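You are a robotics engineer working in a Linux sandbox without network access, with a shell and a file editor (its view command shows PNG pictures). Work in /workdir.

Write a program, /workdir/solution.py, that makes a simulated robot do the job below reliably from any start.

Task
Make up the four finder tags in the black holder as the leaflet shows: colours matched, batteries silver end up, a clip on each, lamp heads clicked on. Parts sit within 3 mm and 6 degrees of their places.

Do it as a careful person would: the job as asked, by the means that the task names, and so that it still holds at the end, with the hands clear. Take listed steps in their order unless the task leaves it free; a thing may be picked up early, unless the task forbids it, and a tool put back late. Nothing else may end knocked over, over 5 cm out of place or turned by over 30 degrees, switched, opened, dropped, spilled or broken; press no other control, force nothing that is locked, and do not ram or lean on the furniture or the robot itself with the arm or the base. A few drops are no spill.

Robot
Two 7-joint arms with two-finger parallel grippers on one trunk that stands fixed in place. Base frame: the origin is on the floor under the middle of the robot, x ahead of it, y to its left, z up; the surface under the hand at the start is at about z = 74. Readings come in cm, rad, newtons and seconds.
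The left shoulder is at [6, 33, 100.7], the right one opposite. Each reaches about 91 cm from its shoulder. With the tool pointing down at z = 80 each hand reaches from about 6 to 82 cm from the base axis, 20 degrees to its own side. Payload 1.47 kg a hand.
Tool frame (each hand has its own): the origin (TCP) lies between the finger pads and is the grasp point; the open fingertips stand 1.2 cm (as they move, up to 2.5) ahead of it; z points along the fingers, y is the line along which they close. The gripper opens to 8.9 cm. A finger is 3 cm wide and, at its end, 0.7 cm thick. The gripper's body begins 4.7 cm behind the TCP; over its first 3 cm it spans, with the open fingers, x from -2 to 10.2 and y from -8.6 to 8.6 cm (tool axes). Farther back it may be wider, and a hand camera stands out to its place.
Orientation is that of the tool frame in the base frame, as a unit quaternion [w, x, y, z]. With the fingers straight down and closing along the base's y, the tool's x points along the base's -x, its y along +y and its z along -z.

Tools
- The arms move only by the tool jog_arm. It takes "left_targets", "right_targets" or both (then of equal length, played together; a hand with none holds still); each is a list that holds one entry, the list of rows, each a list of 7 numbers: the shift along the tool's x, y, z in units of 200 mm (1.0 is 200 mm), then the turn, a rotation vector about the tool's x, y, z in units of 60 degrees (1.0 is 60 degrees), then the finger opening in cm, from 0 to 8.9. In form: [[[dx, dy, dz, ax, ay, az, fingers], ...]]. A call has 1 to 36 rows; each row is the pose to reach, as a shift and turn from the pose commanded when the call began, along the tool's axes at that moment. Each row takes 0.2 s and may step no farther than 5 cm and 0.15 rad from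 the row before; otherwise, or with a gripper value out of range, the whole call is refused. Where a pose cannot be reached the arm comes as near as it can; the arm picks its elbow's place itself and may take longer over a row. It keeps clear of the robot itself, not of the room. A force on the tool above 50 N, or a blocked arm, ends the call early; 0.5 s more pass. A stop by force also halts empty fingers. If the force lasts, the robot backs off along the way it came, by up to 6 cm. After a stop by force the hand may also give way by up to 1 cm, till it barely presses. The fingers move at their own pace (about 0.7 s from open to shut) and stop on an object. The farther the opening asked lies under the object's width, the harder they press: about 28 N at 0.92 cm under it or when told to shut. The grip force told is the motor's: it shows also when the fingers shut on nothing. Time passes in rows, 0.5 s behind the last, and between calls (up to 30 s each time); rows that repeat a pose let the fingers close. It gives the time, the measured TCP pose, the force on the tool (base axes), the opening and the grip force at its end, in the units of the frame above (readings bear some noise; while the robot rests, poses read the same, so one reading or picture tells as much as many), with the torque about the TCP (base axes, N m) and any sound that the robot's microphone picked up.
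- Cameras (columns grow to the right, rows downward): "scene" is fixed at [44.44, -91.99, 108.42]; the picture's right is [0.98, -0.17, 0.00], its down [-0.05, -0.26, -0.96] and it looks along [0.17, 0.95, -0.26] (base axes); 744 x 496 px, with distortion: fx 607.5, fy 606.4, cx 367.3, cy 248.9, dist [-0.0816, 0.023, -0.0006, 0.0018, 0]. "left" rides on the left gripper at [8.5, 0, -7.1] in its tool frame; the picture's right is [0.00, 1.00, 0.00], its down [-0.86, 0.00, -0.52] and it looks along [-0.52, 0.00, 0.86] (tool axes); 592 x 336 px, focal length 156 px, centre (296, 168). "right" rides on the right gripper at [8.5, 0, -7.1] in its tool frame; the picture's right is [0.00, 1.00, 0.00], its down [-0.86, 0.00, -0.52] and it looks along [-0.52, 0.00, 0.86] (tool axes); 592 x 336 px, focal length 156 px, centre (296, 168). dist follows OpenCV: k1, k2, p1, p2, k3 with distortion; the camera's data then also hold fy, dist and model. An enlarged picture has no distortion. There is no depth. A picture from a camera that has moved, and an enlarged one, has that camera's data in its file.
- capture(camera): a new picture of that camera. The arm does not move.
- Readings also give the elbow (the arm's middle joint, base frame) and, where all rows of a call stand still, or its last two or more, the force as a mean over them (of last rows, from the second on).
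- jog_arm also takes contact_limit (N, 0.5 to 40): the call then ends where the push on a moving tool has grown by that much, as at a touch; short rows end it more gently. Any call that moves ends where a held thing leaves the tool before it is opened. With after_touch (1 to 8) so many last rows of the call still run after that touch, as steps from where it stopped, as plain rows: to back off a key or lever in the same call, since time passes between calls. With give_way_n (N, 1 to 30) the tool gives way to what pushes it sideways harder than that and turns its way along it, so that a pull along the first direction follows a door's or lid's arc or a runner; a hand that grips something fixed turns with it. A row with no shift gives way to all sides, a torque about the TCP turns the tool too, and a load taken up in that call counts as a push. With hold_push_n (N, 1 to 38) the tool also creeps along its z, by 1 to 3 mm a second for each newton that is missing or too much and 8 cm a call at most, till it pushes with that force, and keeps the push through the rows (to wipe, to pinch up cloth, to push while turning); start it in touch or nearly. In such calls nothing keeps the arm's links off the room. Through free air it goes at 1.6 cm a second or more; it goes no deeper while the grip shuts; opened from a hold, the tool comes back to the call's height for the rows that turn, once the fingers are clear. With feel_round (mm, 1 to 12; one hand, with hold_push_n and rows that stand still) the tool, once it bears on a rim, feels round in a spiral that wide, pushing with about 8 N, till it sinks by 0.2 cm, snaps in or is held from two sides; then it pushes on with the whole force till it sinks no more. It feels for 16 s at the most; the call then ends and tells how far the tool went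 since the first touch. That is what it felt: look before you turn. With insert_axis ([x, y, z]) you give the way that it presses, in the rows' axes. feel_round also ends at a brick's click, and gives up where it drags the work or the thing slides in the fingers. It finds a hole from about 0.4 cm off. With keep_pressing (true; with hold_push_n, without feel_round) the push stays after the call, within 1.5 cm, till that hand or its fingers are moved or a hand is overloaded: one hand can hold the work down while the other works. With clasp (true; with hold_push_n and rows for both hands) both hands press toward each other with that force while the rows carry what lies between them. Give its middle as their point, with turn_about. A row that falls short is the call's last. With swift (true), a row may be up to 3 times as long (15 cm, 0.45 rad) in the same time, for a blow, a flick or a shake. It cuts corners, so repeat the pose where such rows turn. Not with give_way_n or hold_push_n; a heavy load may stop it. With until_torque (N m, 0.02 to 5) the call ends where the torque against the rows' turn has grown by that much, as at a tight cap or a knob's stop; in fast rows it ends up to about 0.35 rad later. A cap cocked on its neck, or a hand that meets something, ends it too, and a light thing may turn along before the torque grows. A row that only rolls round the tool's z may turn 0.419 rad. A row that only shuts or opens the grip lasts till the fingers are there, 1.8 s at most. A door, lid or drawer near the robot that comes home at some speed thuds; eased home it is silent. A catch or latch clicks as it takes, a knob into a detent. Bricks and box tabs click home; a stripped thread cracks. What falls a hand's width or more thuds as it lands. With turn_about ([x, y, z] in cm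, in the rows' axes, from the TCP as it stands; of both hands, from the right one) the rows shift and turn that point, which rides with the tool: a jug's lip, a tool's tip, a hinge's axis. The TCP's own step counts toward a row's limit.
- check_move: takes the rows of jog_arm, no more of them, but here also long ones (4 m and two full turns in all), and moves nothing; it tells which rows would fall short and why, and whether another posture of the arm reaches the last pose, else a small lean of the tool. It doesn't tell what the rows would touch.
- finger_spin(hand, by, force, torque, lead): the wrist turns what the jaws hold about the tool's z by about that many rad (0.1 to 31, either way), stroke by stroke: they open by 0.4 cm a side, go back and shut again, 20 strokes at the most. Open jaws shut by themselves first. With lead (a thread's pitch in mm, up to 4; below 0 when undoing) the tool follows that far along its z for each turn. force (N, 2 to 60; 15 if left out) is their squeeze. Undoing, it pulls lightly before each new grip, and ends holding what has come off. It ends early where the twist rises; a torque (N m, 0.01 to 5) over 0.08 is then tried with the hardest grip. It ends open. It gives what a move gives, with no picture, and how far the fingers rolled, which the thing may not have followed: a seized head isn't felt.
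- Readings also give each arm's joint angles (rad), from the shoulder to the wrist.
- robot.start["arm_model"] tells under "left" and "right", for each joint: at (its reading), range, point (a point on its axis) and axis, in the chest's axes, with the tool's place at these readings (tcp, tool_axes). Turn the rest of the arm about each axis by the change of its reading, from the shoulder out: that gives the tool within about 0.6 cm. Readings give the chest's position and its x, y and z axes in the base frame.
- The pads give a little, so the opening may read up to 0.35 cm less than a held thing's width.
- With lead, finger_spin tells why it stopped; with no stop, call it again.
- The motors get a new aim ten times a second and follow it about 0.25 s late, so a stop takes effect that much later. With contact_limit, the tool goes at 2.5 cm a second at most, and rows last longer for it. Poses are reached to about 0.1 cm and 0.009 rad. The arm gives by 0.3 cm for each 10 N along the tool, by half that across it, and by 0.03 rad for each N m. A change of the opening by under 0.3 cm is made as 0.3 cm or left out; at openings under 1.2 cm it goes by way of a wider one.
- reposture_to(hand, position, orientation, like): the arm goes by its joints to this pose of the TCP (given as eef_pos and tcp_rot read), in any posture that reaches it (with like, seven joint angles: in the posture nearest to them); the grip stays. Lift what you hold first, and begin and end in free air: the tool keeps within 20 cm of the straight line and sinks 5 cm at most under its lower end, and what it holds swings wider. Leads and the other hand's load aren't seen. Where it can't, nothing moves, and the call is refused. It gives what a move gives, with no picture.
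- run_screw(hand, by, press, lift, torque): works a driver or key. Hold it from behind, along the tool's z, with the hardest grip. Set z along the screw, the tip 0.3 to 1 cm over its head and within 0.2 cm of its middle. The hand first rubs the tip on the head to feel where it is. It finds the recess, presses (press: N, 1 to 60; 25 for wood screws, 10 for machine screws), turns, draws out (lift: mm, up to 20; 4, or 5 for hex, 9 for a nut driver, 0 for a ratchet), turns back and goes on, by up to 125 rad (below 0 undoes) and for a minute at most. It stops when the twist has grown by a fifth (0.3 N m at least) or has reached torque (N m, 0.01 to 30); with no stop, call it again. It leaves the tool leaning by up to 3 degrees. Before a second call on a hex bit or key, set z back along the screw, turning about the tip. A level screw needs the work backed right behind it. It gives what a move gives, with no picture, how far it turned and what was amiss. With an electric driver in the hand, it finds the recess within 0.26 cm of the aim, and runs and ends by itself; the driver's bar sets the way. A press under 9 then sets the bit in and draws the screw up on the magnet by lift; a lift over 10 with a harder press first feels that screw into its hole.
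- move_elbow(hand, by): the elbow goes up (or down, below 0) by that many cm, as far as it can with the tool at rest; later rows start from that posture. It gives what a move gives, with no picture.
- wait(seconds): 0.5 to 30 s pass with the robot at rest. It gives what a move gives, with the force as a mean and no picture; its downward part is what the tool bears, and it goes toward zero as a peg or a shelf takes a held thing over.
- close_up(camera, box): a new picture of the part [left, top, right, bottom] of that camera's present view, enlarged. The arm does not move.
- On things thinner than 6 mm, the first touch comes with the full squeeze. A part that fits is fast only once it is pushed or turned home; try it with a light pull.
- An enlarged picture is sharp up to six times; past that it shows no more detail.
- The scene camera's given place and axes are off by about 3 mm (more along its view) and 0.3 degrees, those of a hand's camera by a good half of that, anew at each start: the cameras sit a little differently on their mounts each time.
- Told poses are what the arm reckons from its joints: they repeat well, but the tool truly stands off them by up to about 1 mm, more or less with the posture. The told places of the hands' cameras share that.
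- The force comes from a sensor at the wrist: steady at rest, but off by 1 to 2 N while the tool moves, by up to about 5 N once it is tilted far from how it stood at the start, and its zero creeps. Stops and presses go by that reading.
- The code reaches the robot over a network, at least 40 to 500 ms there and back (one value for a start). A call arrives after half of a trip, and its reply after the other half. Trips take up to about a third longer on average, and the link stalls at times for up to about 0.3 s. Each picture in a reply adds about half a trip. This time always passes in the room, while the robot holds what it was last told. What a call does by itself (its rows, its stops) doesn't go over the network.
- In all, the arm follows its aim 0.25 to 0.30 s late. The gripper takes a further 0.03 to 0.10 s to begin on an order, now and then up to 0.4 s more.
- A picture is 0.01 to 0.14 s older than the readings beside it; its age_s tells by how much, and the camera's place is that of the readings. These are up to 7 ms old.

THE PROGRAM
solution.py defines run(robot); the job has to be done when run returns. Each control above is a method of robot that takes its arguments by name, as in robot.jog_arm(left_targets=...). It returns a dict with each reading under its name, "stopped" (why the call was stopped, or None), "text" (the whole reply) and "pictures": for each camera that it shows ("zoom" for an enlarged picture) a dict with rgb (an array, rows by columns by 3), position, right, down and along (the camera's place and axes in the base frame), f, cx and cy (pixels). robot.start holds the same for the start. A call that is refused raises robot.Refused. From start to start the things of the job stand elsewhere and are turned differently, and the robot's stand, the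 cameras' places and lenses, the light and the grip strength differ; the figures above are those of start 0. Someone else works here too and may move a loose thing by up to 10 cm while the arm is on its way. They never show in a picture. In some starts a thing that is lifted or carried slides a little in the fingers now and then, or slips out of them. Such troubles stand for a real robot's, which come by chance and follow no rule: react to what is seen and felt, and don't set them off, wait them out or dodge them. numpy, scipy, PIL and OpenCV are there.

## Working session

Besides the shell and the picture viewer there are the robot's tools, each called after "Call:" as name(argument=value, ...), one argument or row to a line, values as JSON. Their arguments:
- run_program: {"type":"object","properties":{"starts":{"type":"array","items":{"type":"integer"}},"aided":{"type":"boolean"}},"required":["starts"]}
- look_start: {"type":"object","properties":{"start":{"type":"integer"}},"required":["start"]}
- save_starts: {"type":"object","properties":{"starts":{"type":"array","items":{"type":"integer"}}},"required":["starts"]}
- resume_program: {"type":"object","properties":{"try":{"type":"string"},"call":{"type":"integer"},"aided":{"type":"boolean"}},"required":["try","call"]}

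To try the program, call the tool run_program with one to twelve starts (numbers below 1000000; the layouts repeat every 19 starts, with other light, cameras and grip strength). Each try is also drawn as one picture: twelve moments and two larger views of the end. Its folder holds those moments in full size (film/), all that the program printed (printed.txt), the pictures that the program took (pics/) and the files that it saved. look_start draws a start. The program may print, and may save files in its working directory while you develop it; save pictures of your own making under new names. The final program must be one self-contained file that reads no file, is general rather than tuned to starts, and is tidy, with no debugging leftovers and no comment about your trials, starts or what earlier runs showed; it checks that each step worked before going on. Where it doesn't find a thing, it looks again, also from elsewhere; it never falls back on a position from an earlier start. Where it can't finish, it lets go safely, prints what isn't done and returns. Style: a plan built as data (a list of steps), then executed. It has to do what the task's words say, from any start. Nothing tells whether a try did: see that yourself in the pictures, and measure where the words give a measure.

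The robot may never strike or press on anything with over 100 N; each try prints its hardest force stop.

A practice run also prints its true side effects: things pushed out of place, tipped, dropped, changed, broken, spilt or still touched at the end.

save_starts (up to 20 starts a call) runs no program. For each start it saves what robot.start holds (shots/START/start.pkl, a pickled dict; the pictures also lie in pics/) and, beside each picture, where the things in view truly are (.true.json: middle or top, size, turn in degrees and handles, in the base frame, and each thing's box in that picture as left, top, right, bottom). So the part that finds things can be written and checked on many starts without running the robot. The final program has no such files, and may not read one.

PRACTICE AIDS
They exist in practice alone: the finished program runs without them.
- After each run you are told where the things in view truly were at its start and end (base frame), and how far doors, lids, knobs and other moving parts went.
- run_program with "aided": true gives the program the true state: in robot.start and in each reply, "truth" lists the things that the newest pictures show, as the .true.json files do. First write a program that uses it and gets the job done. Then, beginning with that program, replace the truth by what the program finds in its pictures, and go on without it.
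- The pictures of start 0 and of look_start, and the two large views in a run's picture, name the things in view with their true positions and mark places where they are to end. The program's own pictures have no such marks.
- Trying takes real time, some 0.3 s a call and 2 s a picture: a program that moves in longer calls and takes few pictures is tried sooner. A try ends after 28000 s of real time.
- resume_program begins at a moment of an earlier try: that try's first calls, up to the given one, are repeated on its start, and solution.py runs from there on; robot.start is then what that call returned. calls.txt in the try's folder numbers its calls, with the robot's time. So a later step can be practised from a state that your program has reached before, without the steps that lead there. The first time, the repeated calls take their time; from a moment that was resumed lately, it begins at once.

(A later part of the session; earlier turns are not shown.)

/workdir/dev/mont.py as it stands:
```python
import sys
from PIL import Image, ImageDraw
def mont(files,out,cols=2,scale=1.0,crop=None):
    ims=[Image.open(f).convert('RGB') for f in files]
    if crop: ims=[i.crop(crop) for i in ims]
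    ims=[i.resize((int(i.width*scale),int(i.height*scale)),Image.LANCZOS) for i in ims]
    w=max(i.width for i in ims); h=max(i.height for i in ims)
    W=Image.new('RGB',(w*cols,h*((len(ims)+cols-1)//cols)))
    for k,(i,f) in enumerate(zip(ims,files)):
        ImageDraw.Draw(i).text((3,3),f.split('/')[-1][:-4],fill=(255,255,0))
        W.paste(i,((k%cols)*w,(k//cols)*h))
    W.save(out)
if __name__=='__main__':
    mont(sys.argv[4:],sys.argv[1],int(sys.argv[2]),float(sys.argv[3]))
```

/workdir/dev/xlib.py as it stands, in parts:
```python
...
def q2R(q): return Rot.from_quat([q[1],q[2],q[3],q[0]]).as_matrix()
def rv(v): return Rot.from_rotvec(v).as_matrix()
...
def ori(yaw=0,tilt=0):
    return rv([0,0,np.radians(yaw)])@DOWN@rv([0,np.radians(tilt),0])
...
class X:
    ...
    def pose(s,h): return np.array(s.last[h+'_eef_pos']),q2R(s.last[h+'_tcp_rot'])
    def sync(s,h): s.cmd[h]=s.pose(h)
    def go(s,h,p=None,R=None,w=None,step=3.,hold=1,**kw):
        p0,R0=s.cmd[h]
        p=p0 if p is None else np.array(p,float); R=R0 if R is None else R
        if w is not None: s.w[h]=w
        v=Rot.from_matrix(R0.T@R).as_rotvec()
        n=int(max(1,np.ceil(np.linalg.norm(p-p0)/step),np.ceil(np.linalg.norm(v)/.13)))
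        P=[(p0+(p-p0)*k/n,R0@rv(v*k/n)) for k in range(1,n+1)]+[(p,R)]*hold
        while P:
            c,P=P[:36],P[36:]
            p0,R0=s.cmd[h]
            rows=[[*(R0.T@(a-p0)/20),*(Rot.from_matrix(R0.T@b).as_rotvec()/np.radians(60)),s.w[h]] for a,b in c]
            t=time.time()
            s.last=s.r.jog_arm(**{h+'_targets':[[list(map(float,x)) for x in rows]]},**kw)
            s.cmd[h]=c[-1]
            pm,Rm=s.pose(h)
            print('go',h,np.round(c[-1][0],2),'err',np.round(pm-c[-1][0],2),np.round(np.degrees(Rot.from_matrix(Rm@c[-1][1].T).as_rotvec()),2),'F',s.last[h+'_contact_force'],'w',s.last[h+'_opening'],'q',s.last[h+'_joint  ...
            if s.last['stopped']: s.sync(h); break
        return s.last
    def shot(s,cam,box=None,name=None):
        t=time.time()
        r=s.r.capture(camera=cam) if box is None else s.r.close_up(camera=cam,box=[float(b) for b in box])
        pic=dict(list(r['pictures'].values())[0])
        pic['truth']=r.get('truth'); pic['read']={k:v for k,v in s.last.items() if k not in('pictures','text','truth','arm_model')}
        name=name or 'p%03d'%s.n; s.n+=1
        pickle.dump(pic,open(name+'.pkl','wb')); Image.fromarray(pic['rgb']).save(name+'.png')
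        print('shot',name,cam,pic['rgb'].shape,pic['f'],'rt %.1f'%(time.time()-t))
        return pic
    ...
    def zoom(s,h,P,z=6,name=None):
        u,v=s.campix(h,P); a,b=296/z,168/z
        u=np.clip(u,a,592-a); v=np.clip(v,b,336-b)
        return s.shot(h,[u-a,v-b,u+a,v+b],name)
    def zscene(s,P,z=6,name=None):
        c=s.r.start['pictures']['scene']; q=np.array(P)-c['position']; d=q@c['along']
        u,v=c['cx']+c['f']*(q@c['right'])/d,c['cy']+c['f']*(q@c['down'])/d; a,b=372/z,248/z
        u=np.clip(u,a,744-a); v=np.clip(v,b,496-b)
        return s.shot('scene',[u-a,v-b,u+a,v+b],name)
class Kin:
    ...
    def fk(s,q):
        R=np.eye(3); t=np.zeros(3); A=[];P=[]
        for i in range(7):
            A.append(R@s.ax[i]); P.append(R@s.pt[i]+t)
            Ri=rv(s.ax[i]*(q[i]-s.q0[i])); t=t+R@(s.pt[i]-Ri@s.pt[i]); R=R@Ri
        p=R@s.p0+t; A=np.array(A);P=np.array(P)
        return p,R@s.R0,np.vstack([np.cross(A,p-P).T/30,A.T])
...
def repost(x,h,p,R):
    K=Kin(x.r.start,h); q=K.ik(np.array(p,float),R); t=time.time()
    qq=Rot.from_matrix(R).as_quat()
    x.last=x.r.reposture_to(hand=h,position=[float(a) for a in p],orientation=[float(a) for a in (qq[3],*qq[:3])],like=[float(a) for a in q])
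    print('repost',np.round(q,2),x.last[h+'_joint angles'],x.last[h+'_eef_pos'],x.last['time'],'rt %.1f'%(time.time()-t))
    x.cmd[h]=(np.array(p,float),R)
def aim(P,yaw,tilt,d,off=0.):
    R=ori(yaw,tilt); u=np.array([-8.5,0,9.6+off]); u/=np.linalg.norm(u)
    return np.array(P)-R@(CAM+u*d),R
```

View /workdir/tmp/a.png

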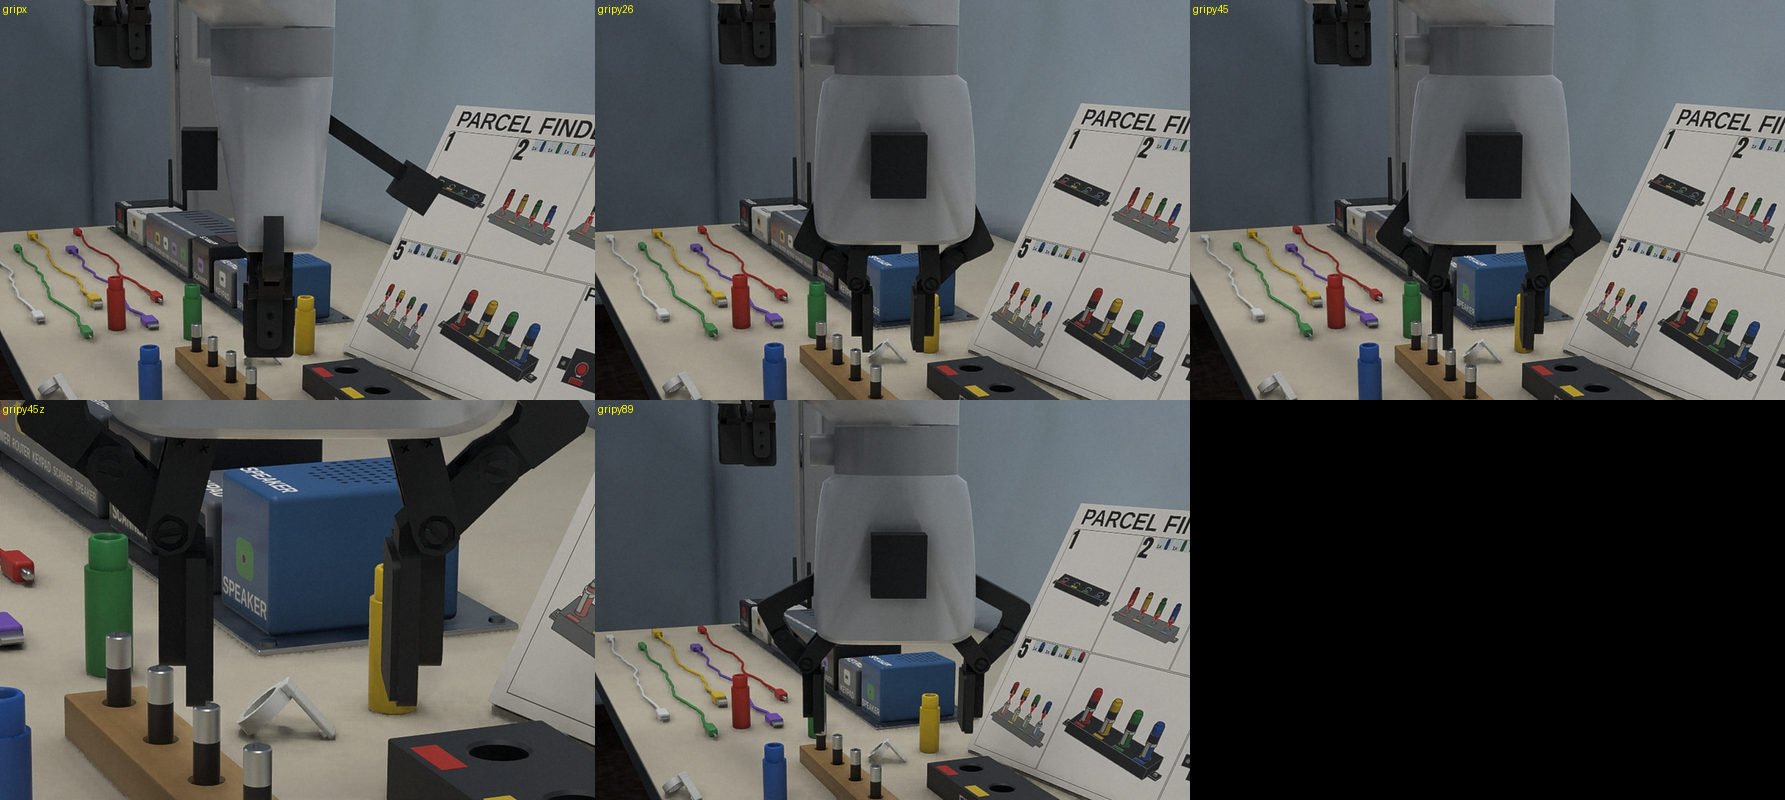

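View /workdir/tmp/b.png

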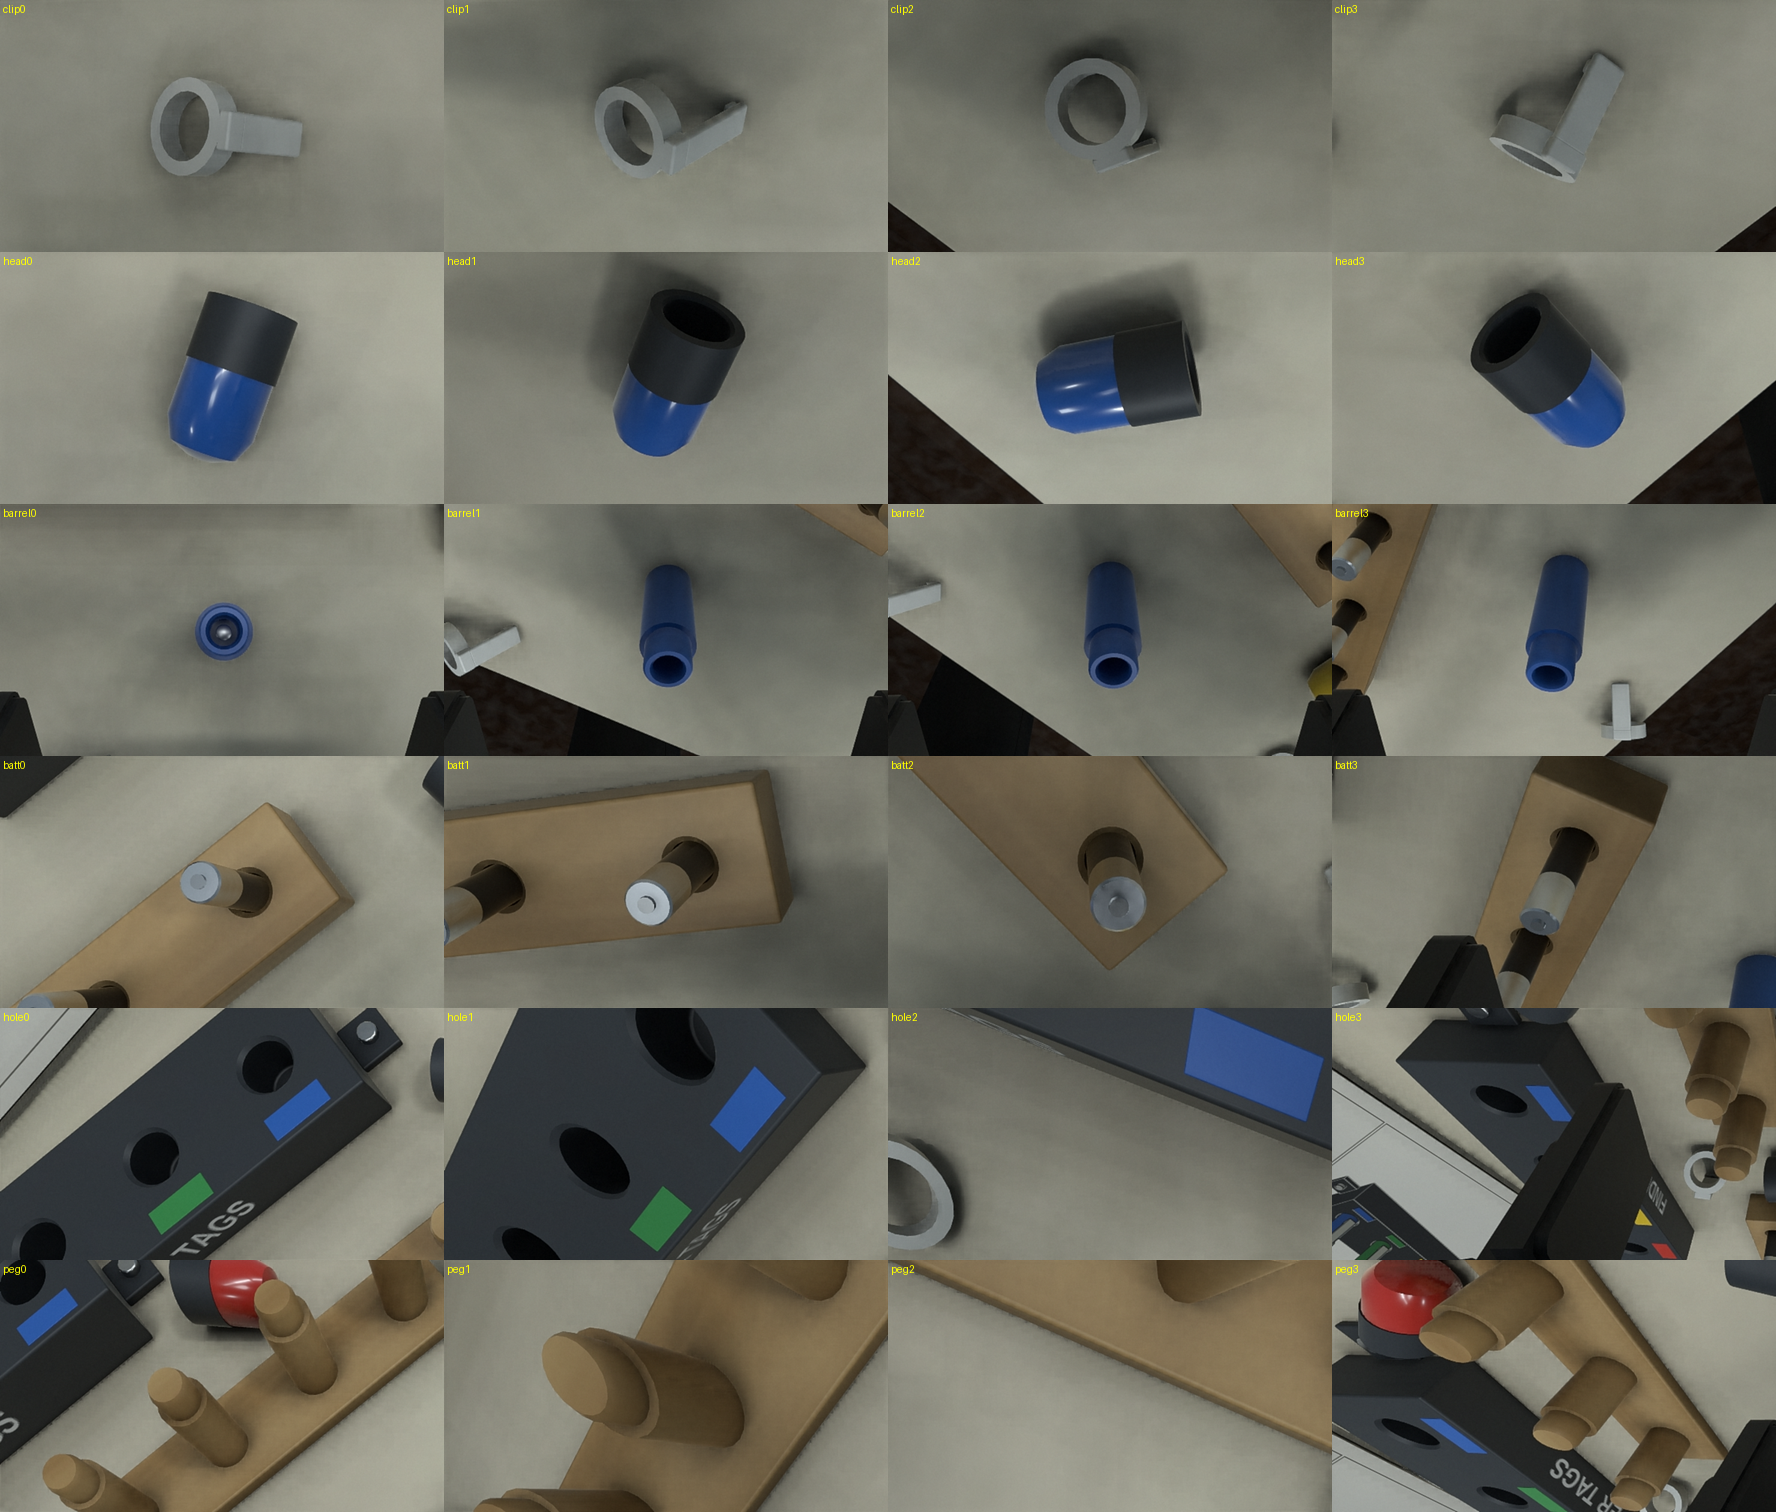

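View /workdir/tmp/c.png

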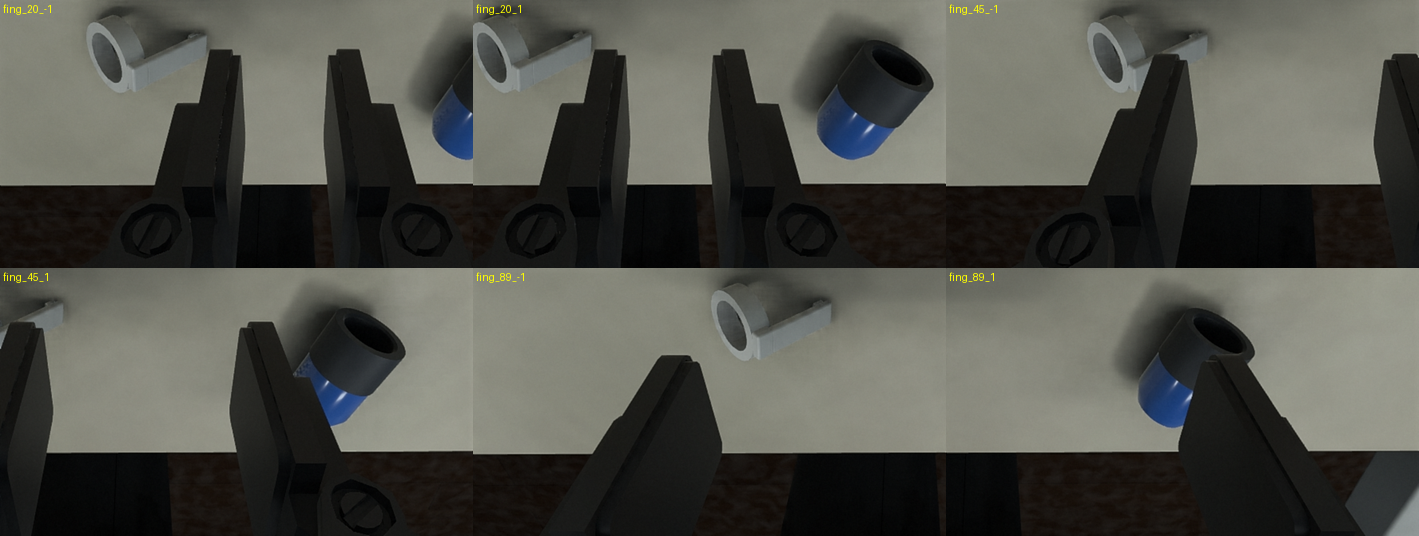

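```bash
cd /workdir
cat > tmp/t.py <<'EOF'
import pickle,numpy as np
exec(open('dev/xlib.py').read())
for s in range(0,19,2):
    st=pickle.load(open(f'shots/{s}/start.pkl','rb'))
    for h in ('left','right'):
        R=q2R(st[h+'_tcp_rot']);c=st['pictures'][h]
        print(s,h,np.round(R.T@(c['position']-st[h+'_eef_pos']),2),np.round(R.T@c['along'],3),c['f'],c['rgb'].shape,end=' | ')
    print()
import glob
for f in sorted(glob.glob('runs/004_start13/[cbh]*.pkl'))[:12]:
    c=pickle.load(open(f,'rb')); st=c['read'];h='right';R=q2R(st[h+'_tcp_rot'])
    print(np.round(R.T@(c['position']-st[h+'_eef_pos']),2),np.round(R.T@c['along'],3),c['cx'],c['cy'])
st=pickle.load(open(f'shots/0/start.pkl','rb'))
K=Kin(st,'right'); p,R,J=K.fk(np.zeros(7)); print(np.round(p,2),np.round(R,3)); 
Rr=np.eye(3); t=np.zeros(3)
for i in range(7):
    print(np.round(Rr@K.ax[i],3),np.round(Rr@K.pt[i]+t,2)); Ri=rv(K.ax[i]*(-K.q0[i])); t=t+Rr@(K.pt[i]-Ri@K.pt[i]); Rr=Rr@Ri
EOF
python3 tmp/t.py
```

```text
0 left [ 8.57  0.   -7.01] [-0.517  0.     0.856] 156.0 (336, 592, 3) | 0 right [ 8.54 -0.04 -7.12] [-0.516 -0.     0.856] 156.0 (336, 592, 3) | 
2 left [ 8.44  0.04 -7.01] [-0.517  0.     0.856] 156.0 (336, 592, 3) | 2 right [ 8.49  0.07 -7.12] [-0.517  0.     0.856] 156.0 (336, 592, 3) | 
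4 left [ 8.45 -0.   -7.01] [-0.517 -0.     0.856] 156.0 (336, 592, 3) | 4 right [ 8.44 -0.05 -7.08] [-0.517  0.001  0.856] 156.0 (336, 592, 3) | 
6 left [ 8.46 -0.05 -7.01] [-0.518  0.001  0.856] 156.0 (336, 592, 3) | 6 right [ 8.43 -0.02 -7.12] [-0.518  0.001  0.855] 156.0 (336, 592, 3) | 
8 left [ 8.44 -0.03 -7.02] [-0.518  0.002  0.855] 156.0 (336, 592, 3) | 8 right [ 8.44  0.04 -7.11] [-0.517  0.001  0.856] 156.0 (336, 592, 3) | 
10 left [ 8.55 -0.01 -7.02] [-0.517  0.     0.856] 156.0 (336, 592, 3) | 10 right [ 8.57 -0.01 -7.11] [-0.516 -0.     0.857] 156.0 (336, 592, 3) | 
12 left [ 8.45 -0.06 -7.02] [-0.518 -0.     0.855] 156.0 (336, 592, 3) | 12 right [ 8.46 -0.03 -7.11] [-0.518 -0.001  0.856] 156.0 (336, 592, 3) | 
14 left [ 8.48  0.05 -7.03] [-0.517 -0.     0.856] 156.0 (336, 592, 3) | 14 right [ 8.54  0.05 -7.08] [-0.517 -0.002  0.856] 156.0 (336, 592, 3) | 
16 left [ 8.53 -0.03 -6.99] [-0.516 -0.001  0.856] 156.0 (336, 592, 3) | 16 right [ 8.53 -0.05 -7.11] [-0.517 -0.     0.856] 156.0 (336, 592, 3) | 
18 left [ 8.48  0.07 -7.  ] [-0.517 -0.001  0.856] 156.0 (336, 592, 3) | 18 right [ 8.51  0.08 -7.08] [-0.516 -0.001  0.856] 156.0 (336, 592, 3) | 
[ 8.55 -0.04 -7.08] [-0.518 -0.002  0.855] 292.8 138.4
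[ 8.52  0.02 -7.08] [-0.517 -0.002  0.856] 295.6 137.2
[ 8.57  0.03 -7.07] [-0.518 -0.002  0.855] 292.0 143.2
[ 8.45 -0.05 -7.1 ] [-0.519  0.     0.855] 307.6 135.2
[ 8.52 -0.06 -7.07] [-0.517  0.001  0.856] 612.2 179.4
[ 8.54 -0.06 -7.14] [-0.518 -0.002  0.856] 573.2 328.8
[ 8.56  0.01 -7.09] [-0.518 -0.002  0.855] 254.0 442.8
[ 8.48 -0.05 -7.09] [-0.519  0.002  0.855] 592.6 72.0
[ 8.55 -0.05 -7.08] [-0.52  -0.001  0.854] 298.1 120.0
[ 8.54 -0.09 -7.08] [-0.518  0.001  0.856] 296.6 118.2
[ 8.55 -0.01 -7.11] [-0.518  0.     0.856] 296.9 120.0
[ 8.49 -0.04 -7.1 ] [-0.518  0.001  0.856] 296.9 121.8
[ -4.09 -33.02 188.95] [[-1.  0. -0.]
 [-0. -1. -0.]
 [-0. -0.  1.]]
[0. 0. 1.] [  6.01 -33.01 100.71]
[-0.  1.  0.] [  6.01 -33.01 100.71]
[-0. -0.  1.] [  6.02 -33.   130.01]
[-0.  1.  0.] [ 11.27 -33.01 130.02]
[-0.  0.  1.] [  3.52 -33.01 164.26]
[-0.  1.  0.] [  3.52 -33.01 164.26]
[-0. -0.  1.] [ -4.09 -33.02 173.97]
```

```bash
cd /workdir; cat > dev/e3.py <<'EOF'
def run(robot):
    x=X(robot); h='right'
    for n,P in {'head':[39.6,-12.2,75.3],'head2':[49.7,-19.8,75.3],'barrel':[42.9,17.2,77.4],'clip':[41.9,-.1,75],'clip2':[58.2,27.3,75],'batt':[51.1,14,77],'peg':[51,-10,76.5],'holder':[61,-5,76]}.items():
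        x.zscene(P,6,'s_'+n)
    repost(x,'left',[30,55,100],ori(180))
    repost(x,h,[50,-12,100],ori(180))
    def look(n,P,yaw,tilt,d,z):
        p,R=aim(P,yaw,tilt,d,3)
        x.go(h,p,R); 
        if np.linalg.norm(x.pose(h)[0]-p)>.3: x.sync(h)
        x.zoom(h,P,z,n)
    look('all0',[55,5,75],180,20,32,1.7)
    look('all1',[55,-8,75],180,20,30,1.7)
    look('all2',[55,22,75],180,20,32,1.7)
    look('rack0',[51,20,76],180,25,24,2.5)
    look('rack1',[51,20,76],200,-5,24,2.5)
    look('batt0',[51.1,12.7,77.5],180,40,17,6)
    look('batt1',[51.1,12.7,77.5],150,0,16,6)
    look('batt2',[51.1,12.7,77.5],220,-10,17,6)
    look('hold0',[61,5,76.4],180,30,21,2.2)
    look('hold1',[61,5,76.4],180,5,21,2.2)
    look('hold2',[61,5,76.4],140,0,21,2.2)
    look('hole0',[61,2.5,76.4],180,40,17,6)
    look('hole1',[61,2.5,76.4],180,15,17,6)
    look('pegs0',[51,-8,76],180,30,22,2.2)
    look('pegs1',[51,-8,76],160,0,22,2.2)
    look('peg0',[51,-10,77],140,-8,18,5)
    x.go(h,[50,0,100],ori(180,20))
    x.shot(h,name='wide')
    x.go(h,[55,0,100],ori(270,20))
    x.shot(h,name='wide2')
EOF
sed -i "s/print('go'/LOG('go'/; s/print('shot'/LOG('shot'/; s/print('repost'/LOG('repost'/" dev/xlib.py; cat >> dev/xlib.py <<'EOF'
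def LOG(*a):
    with open('log.txt','a') as f: print(*a,file=f)
EOF
cat dev/xlib.py dev/e3.py > solution.py
```

```text
(no output)
```

Call:
run_program(
  starts=[13],
)

```text
start 13: the program ran to its end; ended at 53 s after 46 calls; force stops 0; side effects: none; picture: runs/005_start13/film.png
truly, at the start (base frame, cm): tag barrel middle [46.8, 45.6, 77.2], turned -162.0 degrees; battery middle [51.1, 28.3, 76.7], turned -90.0 degrees; parcel clip middle [35.6, 24.0, 74.4], turned 35.0 degrees; tag barrel middle [64.0, 29.1, 77.2], turned -164.0 degrees; battery middle [51.1, 23.1, 76.7], turned -90.0 degrees; parcel clip middle [58.2, 27.3, 74.4], turned 61.0 degrees; tag barrel middle [54.1, 38.6, 77.2], turned 95.0 degrees; battery middle [51.1, 17.9, 76.7], turned -90.0 degrees; parcel clip middle [41.9, -0.1, 74.4], turned -7.0 degrees; tag barrel middle [42.9, 17.2, 77.2], turned -76.0 degrees; battery middle [51.1, 12.7, 76.7], turned -90.0 degrees; parcel clip middle [54.6, 6.4, 74.4], turned 170.0 degrees; lamp head middle [56.2, -10.4, 75.3], turned -136.0 degrees; lamp head middle [48.5, 5.5, 75.3], turned -173.0 degrees; lamp head middle [49.7, -19.8, 75.3], turned 160.0 degrees; lamp head middle [39.6, -12.2, 75.3], turned 160.0 degrees
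truly, at the end (base frame, cm): tag barrel middle [46.8, 45.6, 77.2], turned -162.0 degrees; battery middle [51.1, 28.3, 76.7], turned -90.0 degrees; parcel clip middle [35.6, 24.0, 74.4], turned 35.0 degrees; tag barrel middle [64.0, 29.1, 77.2], turned -164.0 degrees; battery middle [51.1, 23.1, 76.7], turned -90.0 degrees; parcel clip middle [58.2, 27.3, 74.4], turned 61.0 degrees; tag barrel middle [54.1, 38.6, 77.2], turned 95.0 degrees; battery middle [51.1, 17.9, 76.7], turned -90.0 degrees; parcel clip middle [41.9, -0.1, 74.4], turned -7.0 degrees; tag barrel middle [42.9, 17.2, 77.2], turned -76.0 degrees; battery middle [51.1, 12.7, 76.7], turned -90.0 degrees; parcel clip middle [54.6, 6.4, 74.4], turned 170.0 degrees; lamp head middle [56.2, -10.4, 75.3], turned -136.0 degrees; lamp head middle [48.5, 5.5, 75.3], turned -173.0 degrees; lamp head middle [49.7, -19.8, 75.3], turned 160.0 degrees; lamp head middle [39.6, -12.2, 75.3], turned 160.0 degrees
```

```bash
cd /workdir; d=$(ls -d runs/* | tail -1); echo $d; grep -v shot $d/log.txt | cut -c1-75; python3 dev/mont.py tmp/a.png 3 0.85 $d/s_{head,barrel,clip,clip2,batt,peg}.png; python3 dev/mont.py tmp/b.png 3 0.9 $d/{all0,all1,all2,hold0,hole0,hole1,batt0,batt1,wide2}.png
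```

```text
runs/005_start13
repost [-0.74 -0.52 -0.    2.43 -0.    1.23 -0.74] [-0.731, -0.517, -0.012,
repost [ 0.44  0.04  0.    1.9  -0.    1.2   0.45] [0.223, 0.042, 0.225, 1.
go right [57.18  5.   96.47] err [-0.05 -0.02 -0.01] [-0.11 -0.04 -0.02] F 
go right [56.7  -8.   94.53] err [-0.03  0.04  0.  ] [-0.   -0.04  0.  ] F 
go right [57.18 22.   96.47] err [-0.03  0.05  0.01] [-0.11  0.08 -0.02] F 
go right [50.05 20.   89.68] err [-0.06 -0.04  0.01] [ 0.05  0.04 -0.22] F 
go right [56.66 22.06 88.32] err [-2.35 -0.75  0.44] [  2.07 -10.39  -6.71]
go right [47.38 12.7  83.5 ] err [-0.06  0.01  0.08] [-0.14  0.01 -0.29] F 
go right [51.49 12.48 83.66] err [-0.05 -0.03  0.02] [-0.19  0.17 -0.27] F 
go right [52.79 14.12 84.21] err [-0.    0.01  0.03] [-0.37  0.24 -0.17] F 
go right [58.66  5.   86.95] err [-0.11  0.    0.08] [-0.22  0.2  -0.06] F 
go right [63.33  5.   86.95] err [-0.02  0.03  0.04] [-0.34  0.3  -0.13] F 
go right [63.49  2.91 86.71] err [-0.04  0.01  0.04] [-0.18  0.19 -0.24] F 
go right [57.28  2.5  82.4 ] err [-0.06 -0.06  0.14] [-0.32  0.12 -0.12] F 
go right [60.16  2.5  83.42] err [-0.04 -0.01  0.12] [ 0.03 -0.06 -0.23] F 
go right [48.72 -8.   87.55] err [-0.05  0.03  0.15] [-0.22 -0.02 -0.06] F 
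go right [54.57 -9.3  87.14] err [-0.05 -0.04  0.13] [-0.04 -0.23 -0.04] F 
go right [ 53.02 -11.7   84.53] err [-0.09 -0.05  0.1 ] [-0.34  0.06 -0.19]
go right [ 50.   0. 100.] err [0.01 0.1  0.12] [-0.34  0.08 -0.06] F [-0.4,
go right [ 55.   0. 100.] err [-0.05  0.04  0.06] [-0.21 -0.07 -0.09] F [-0
```

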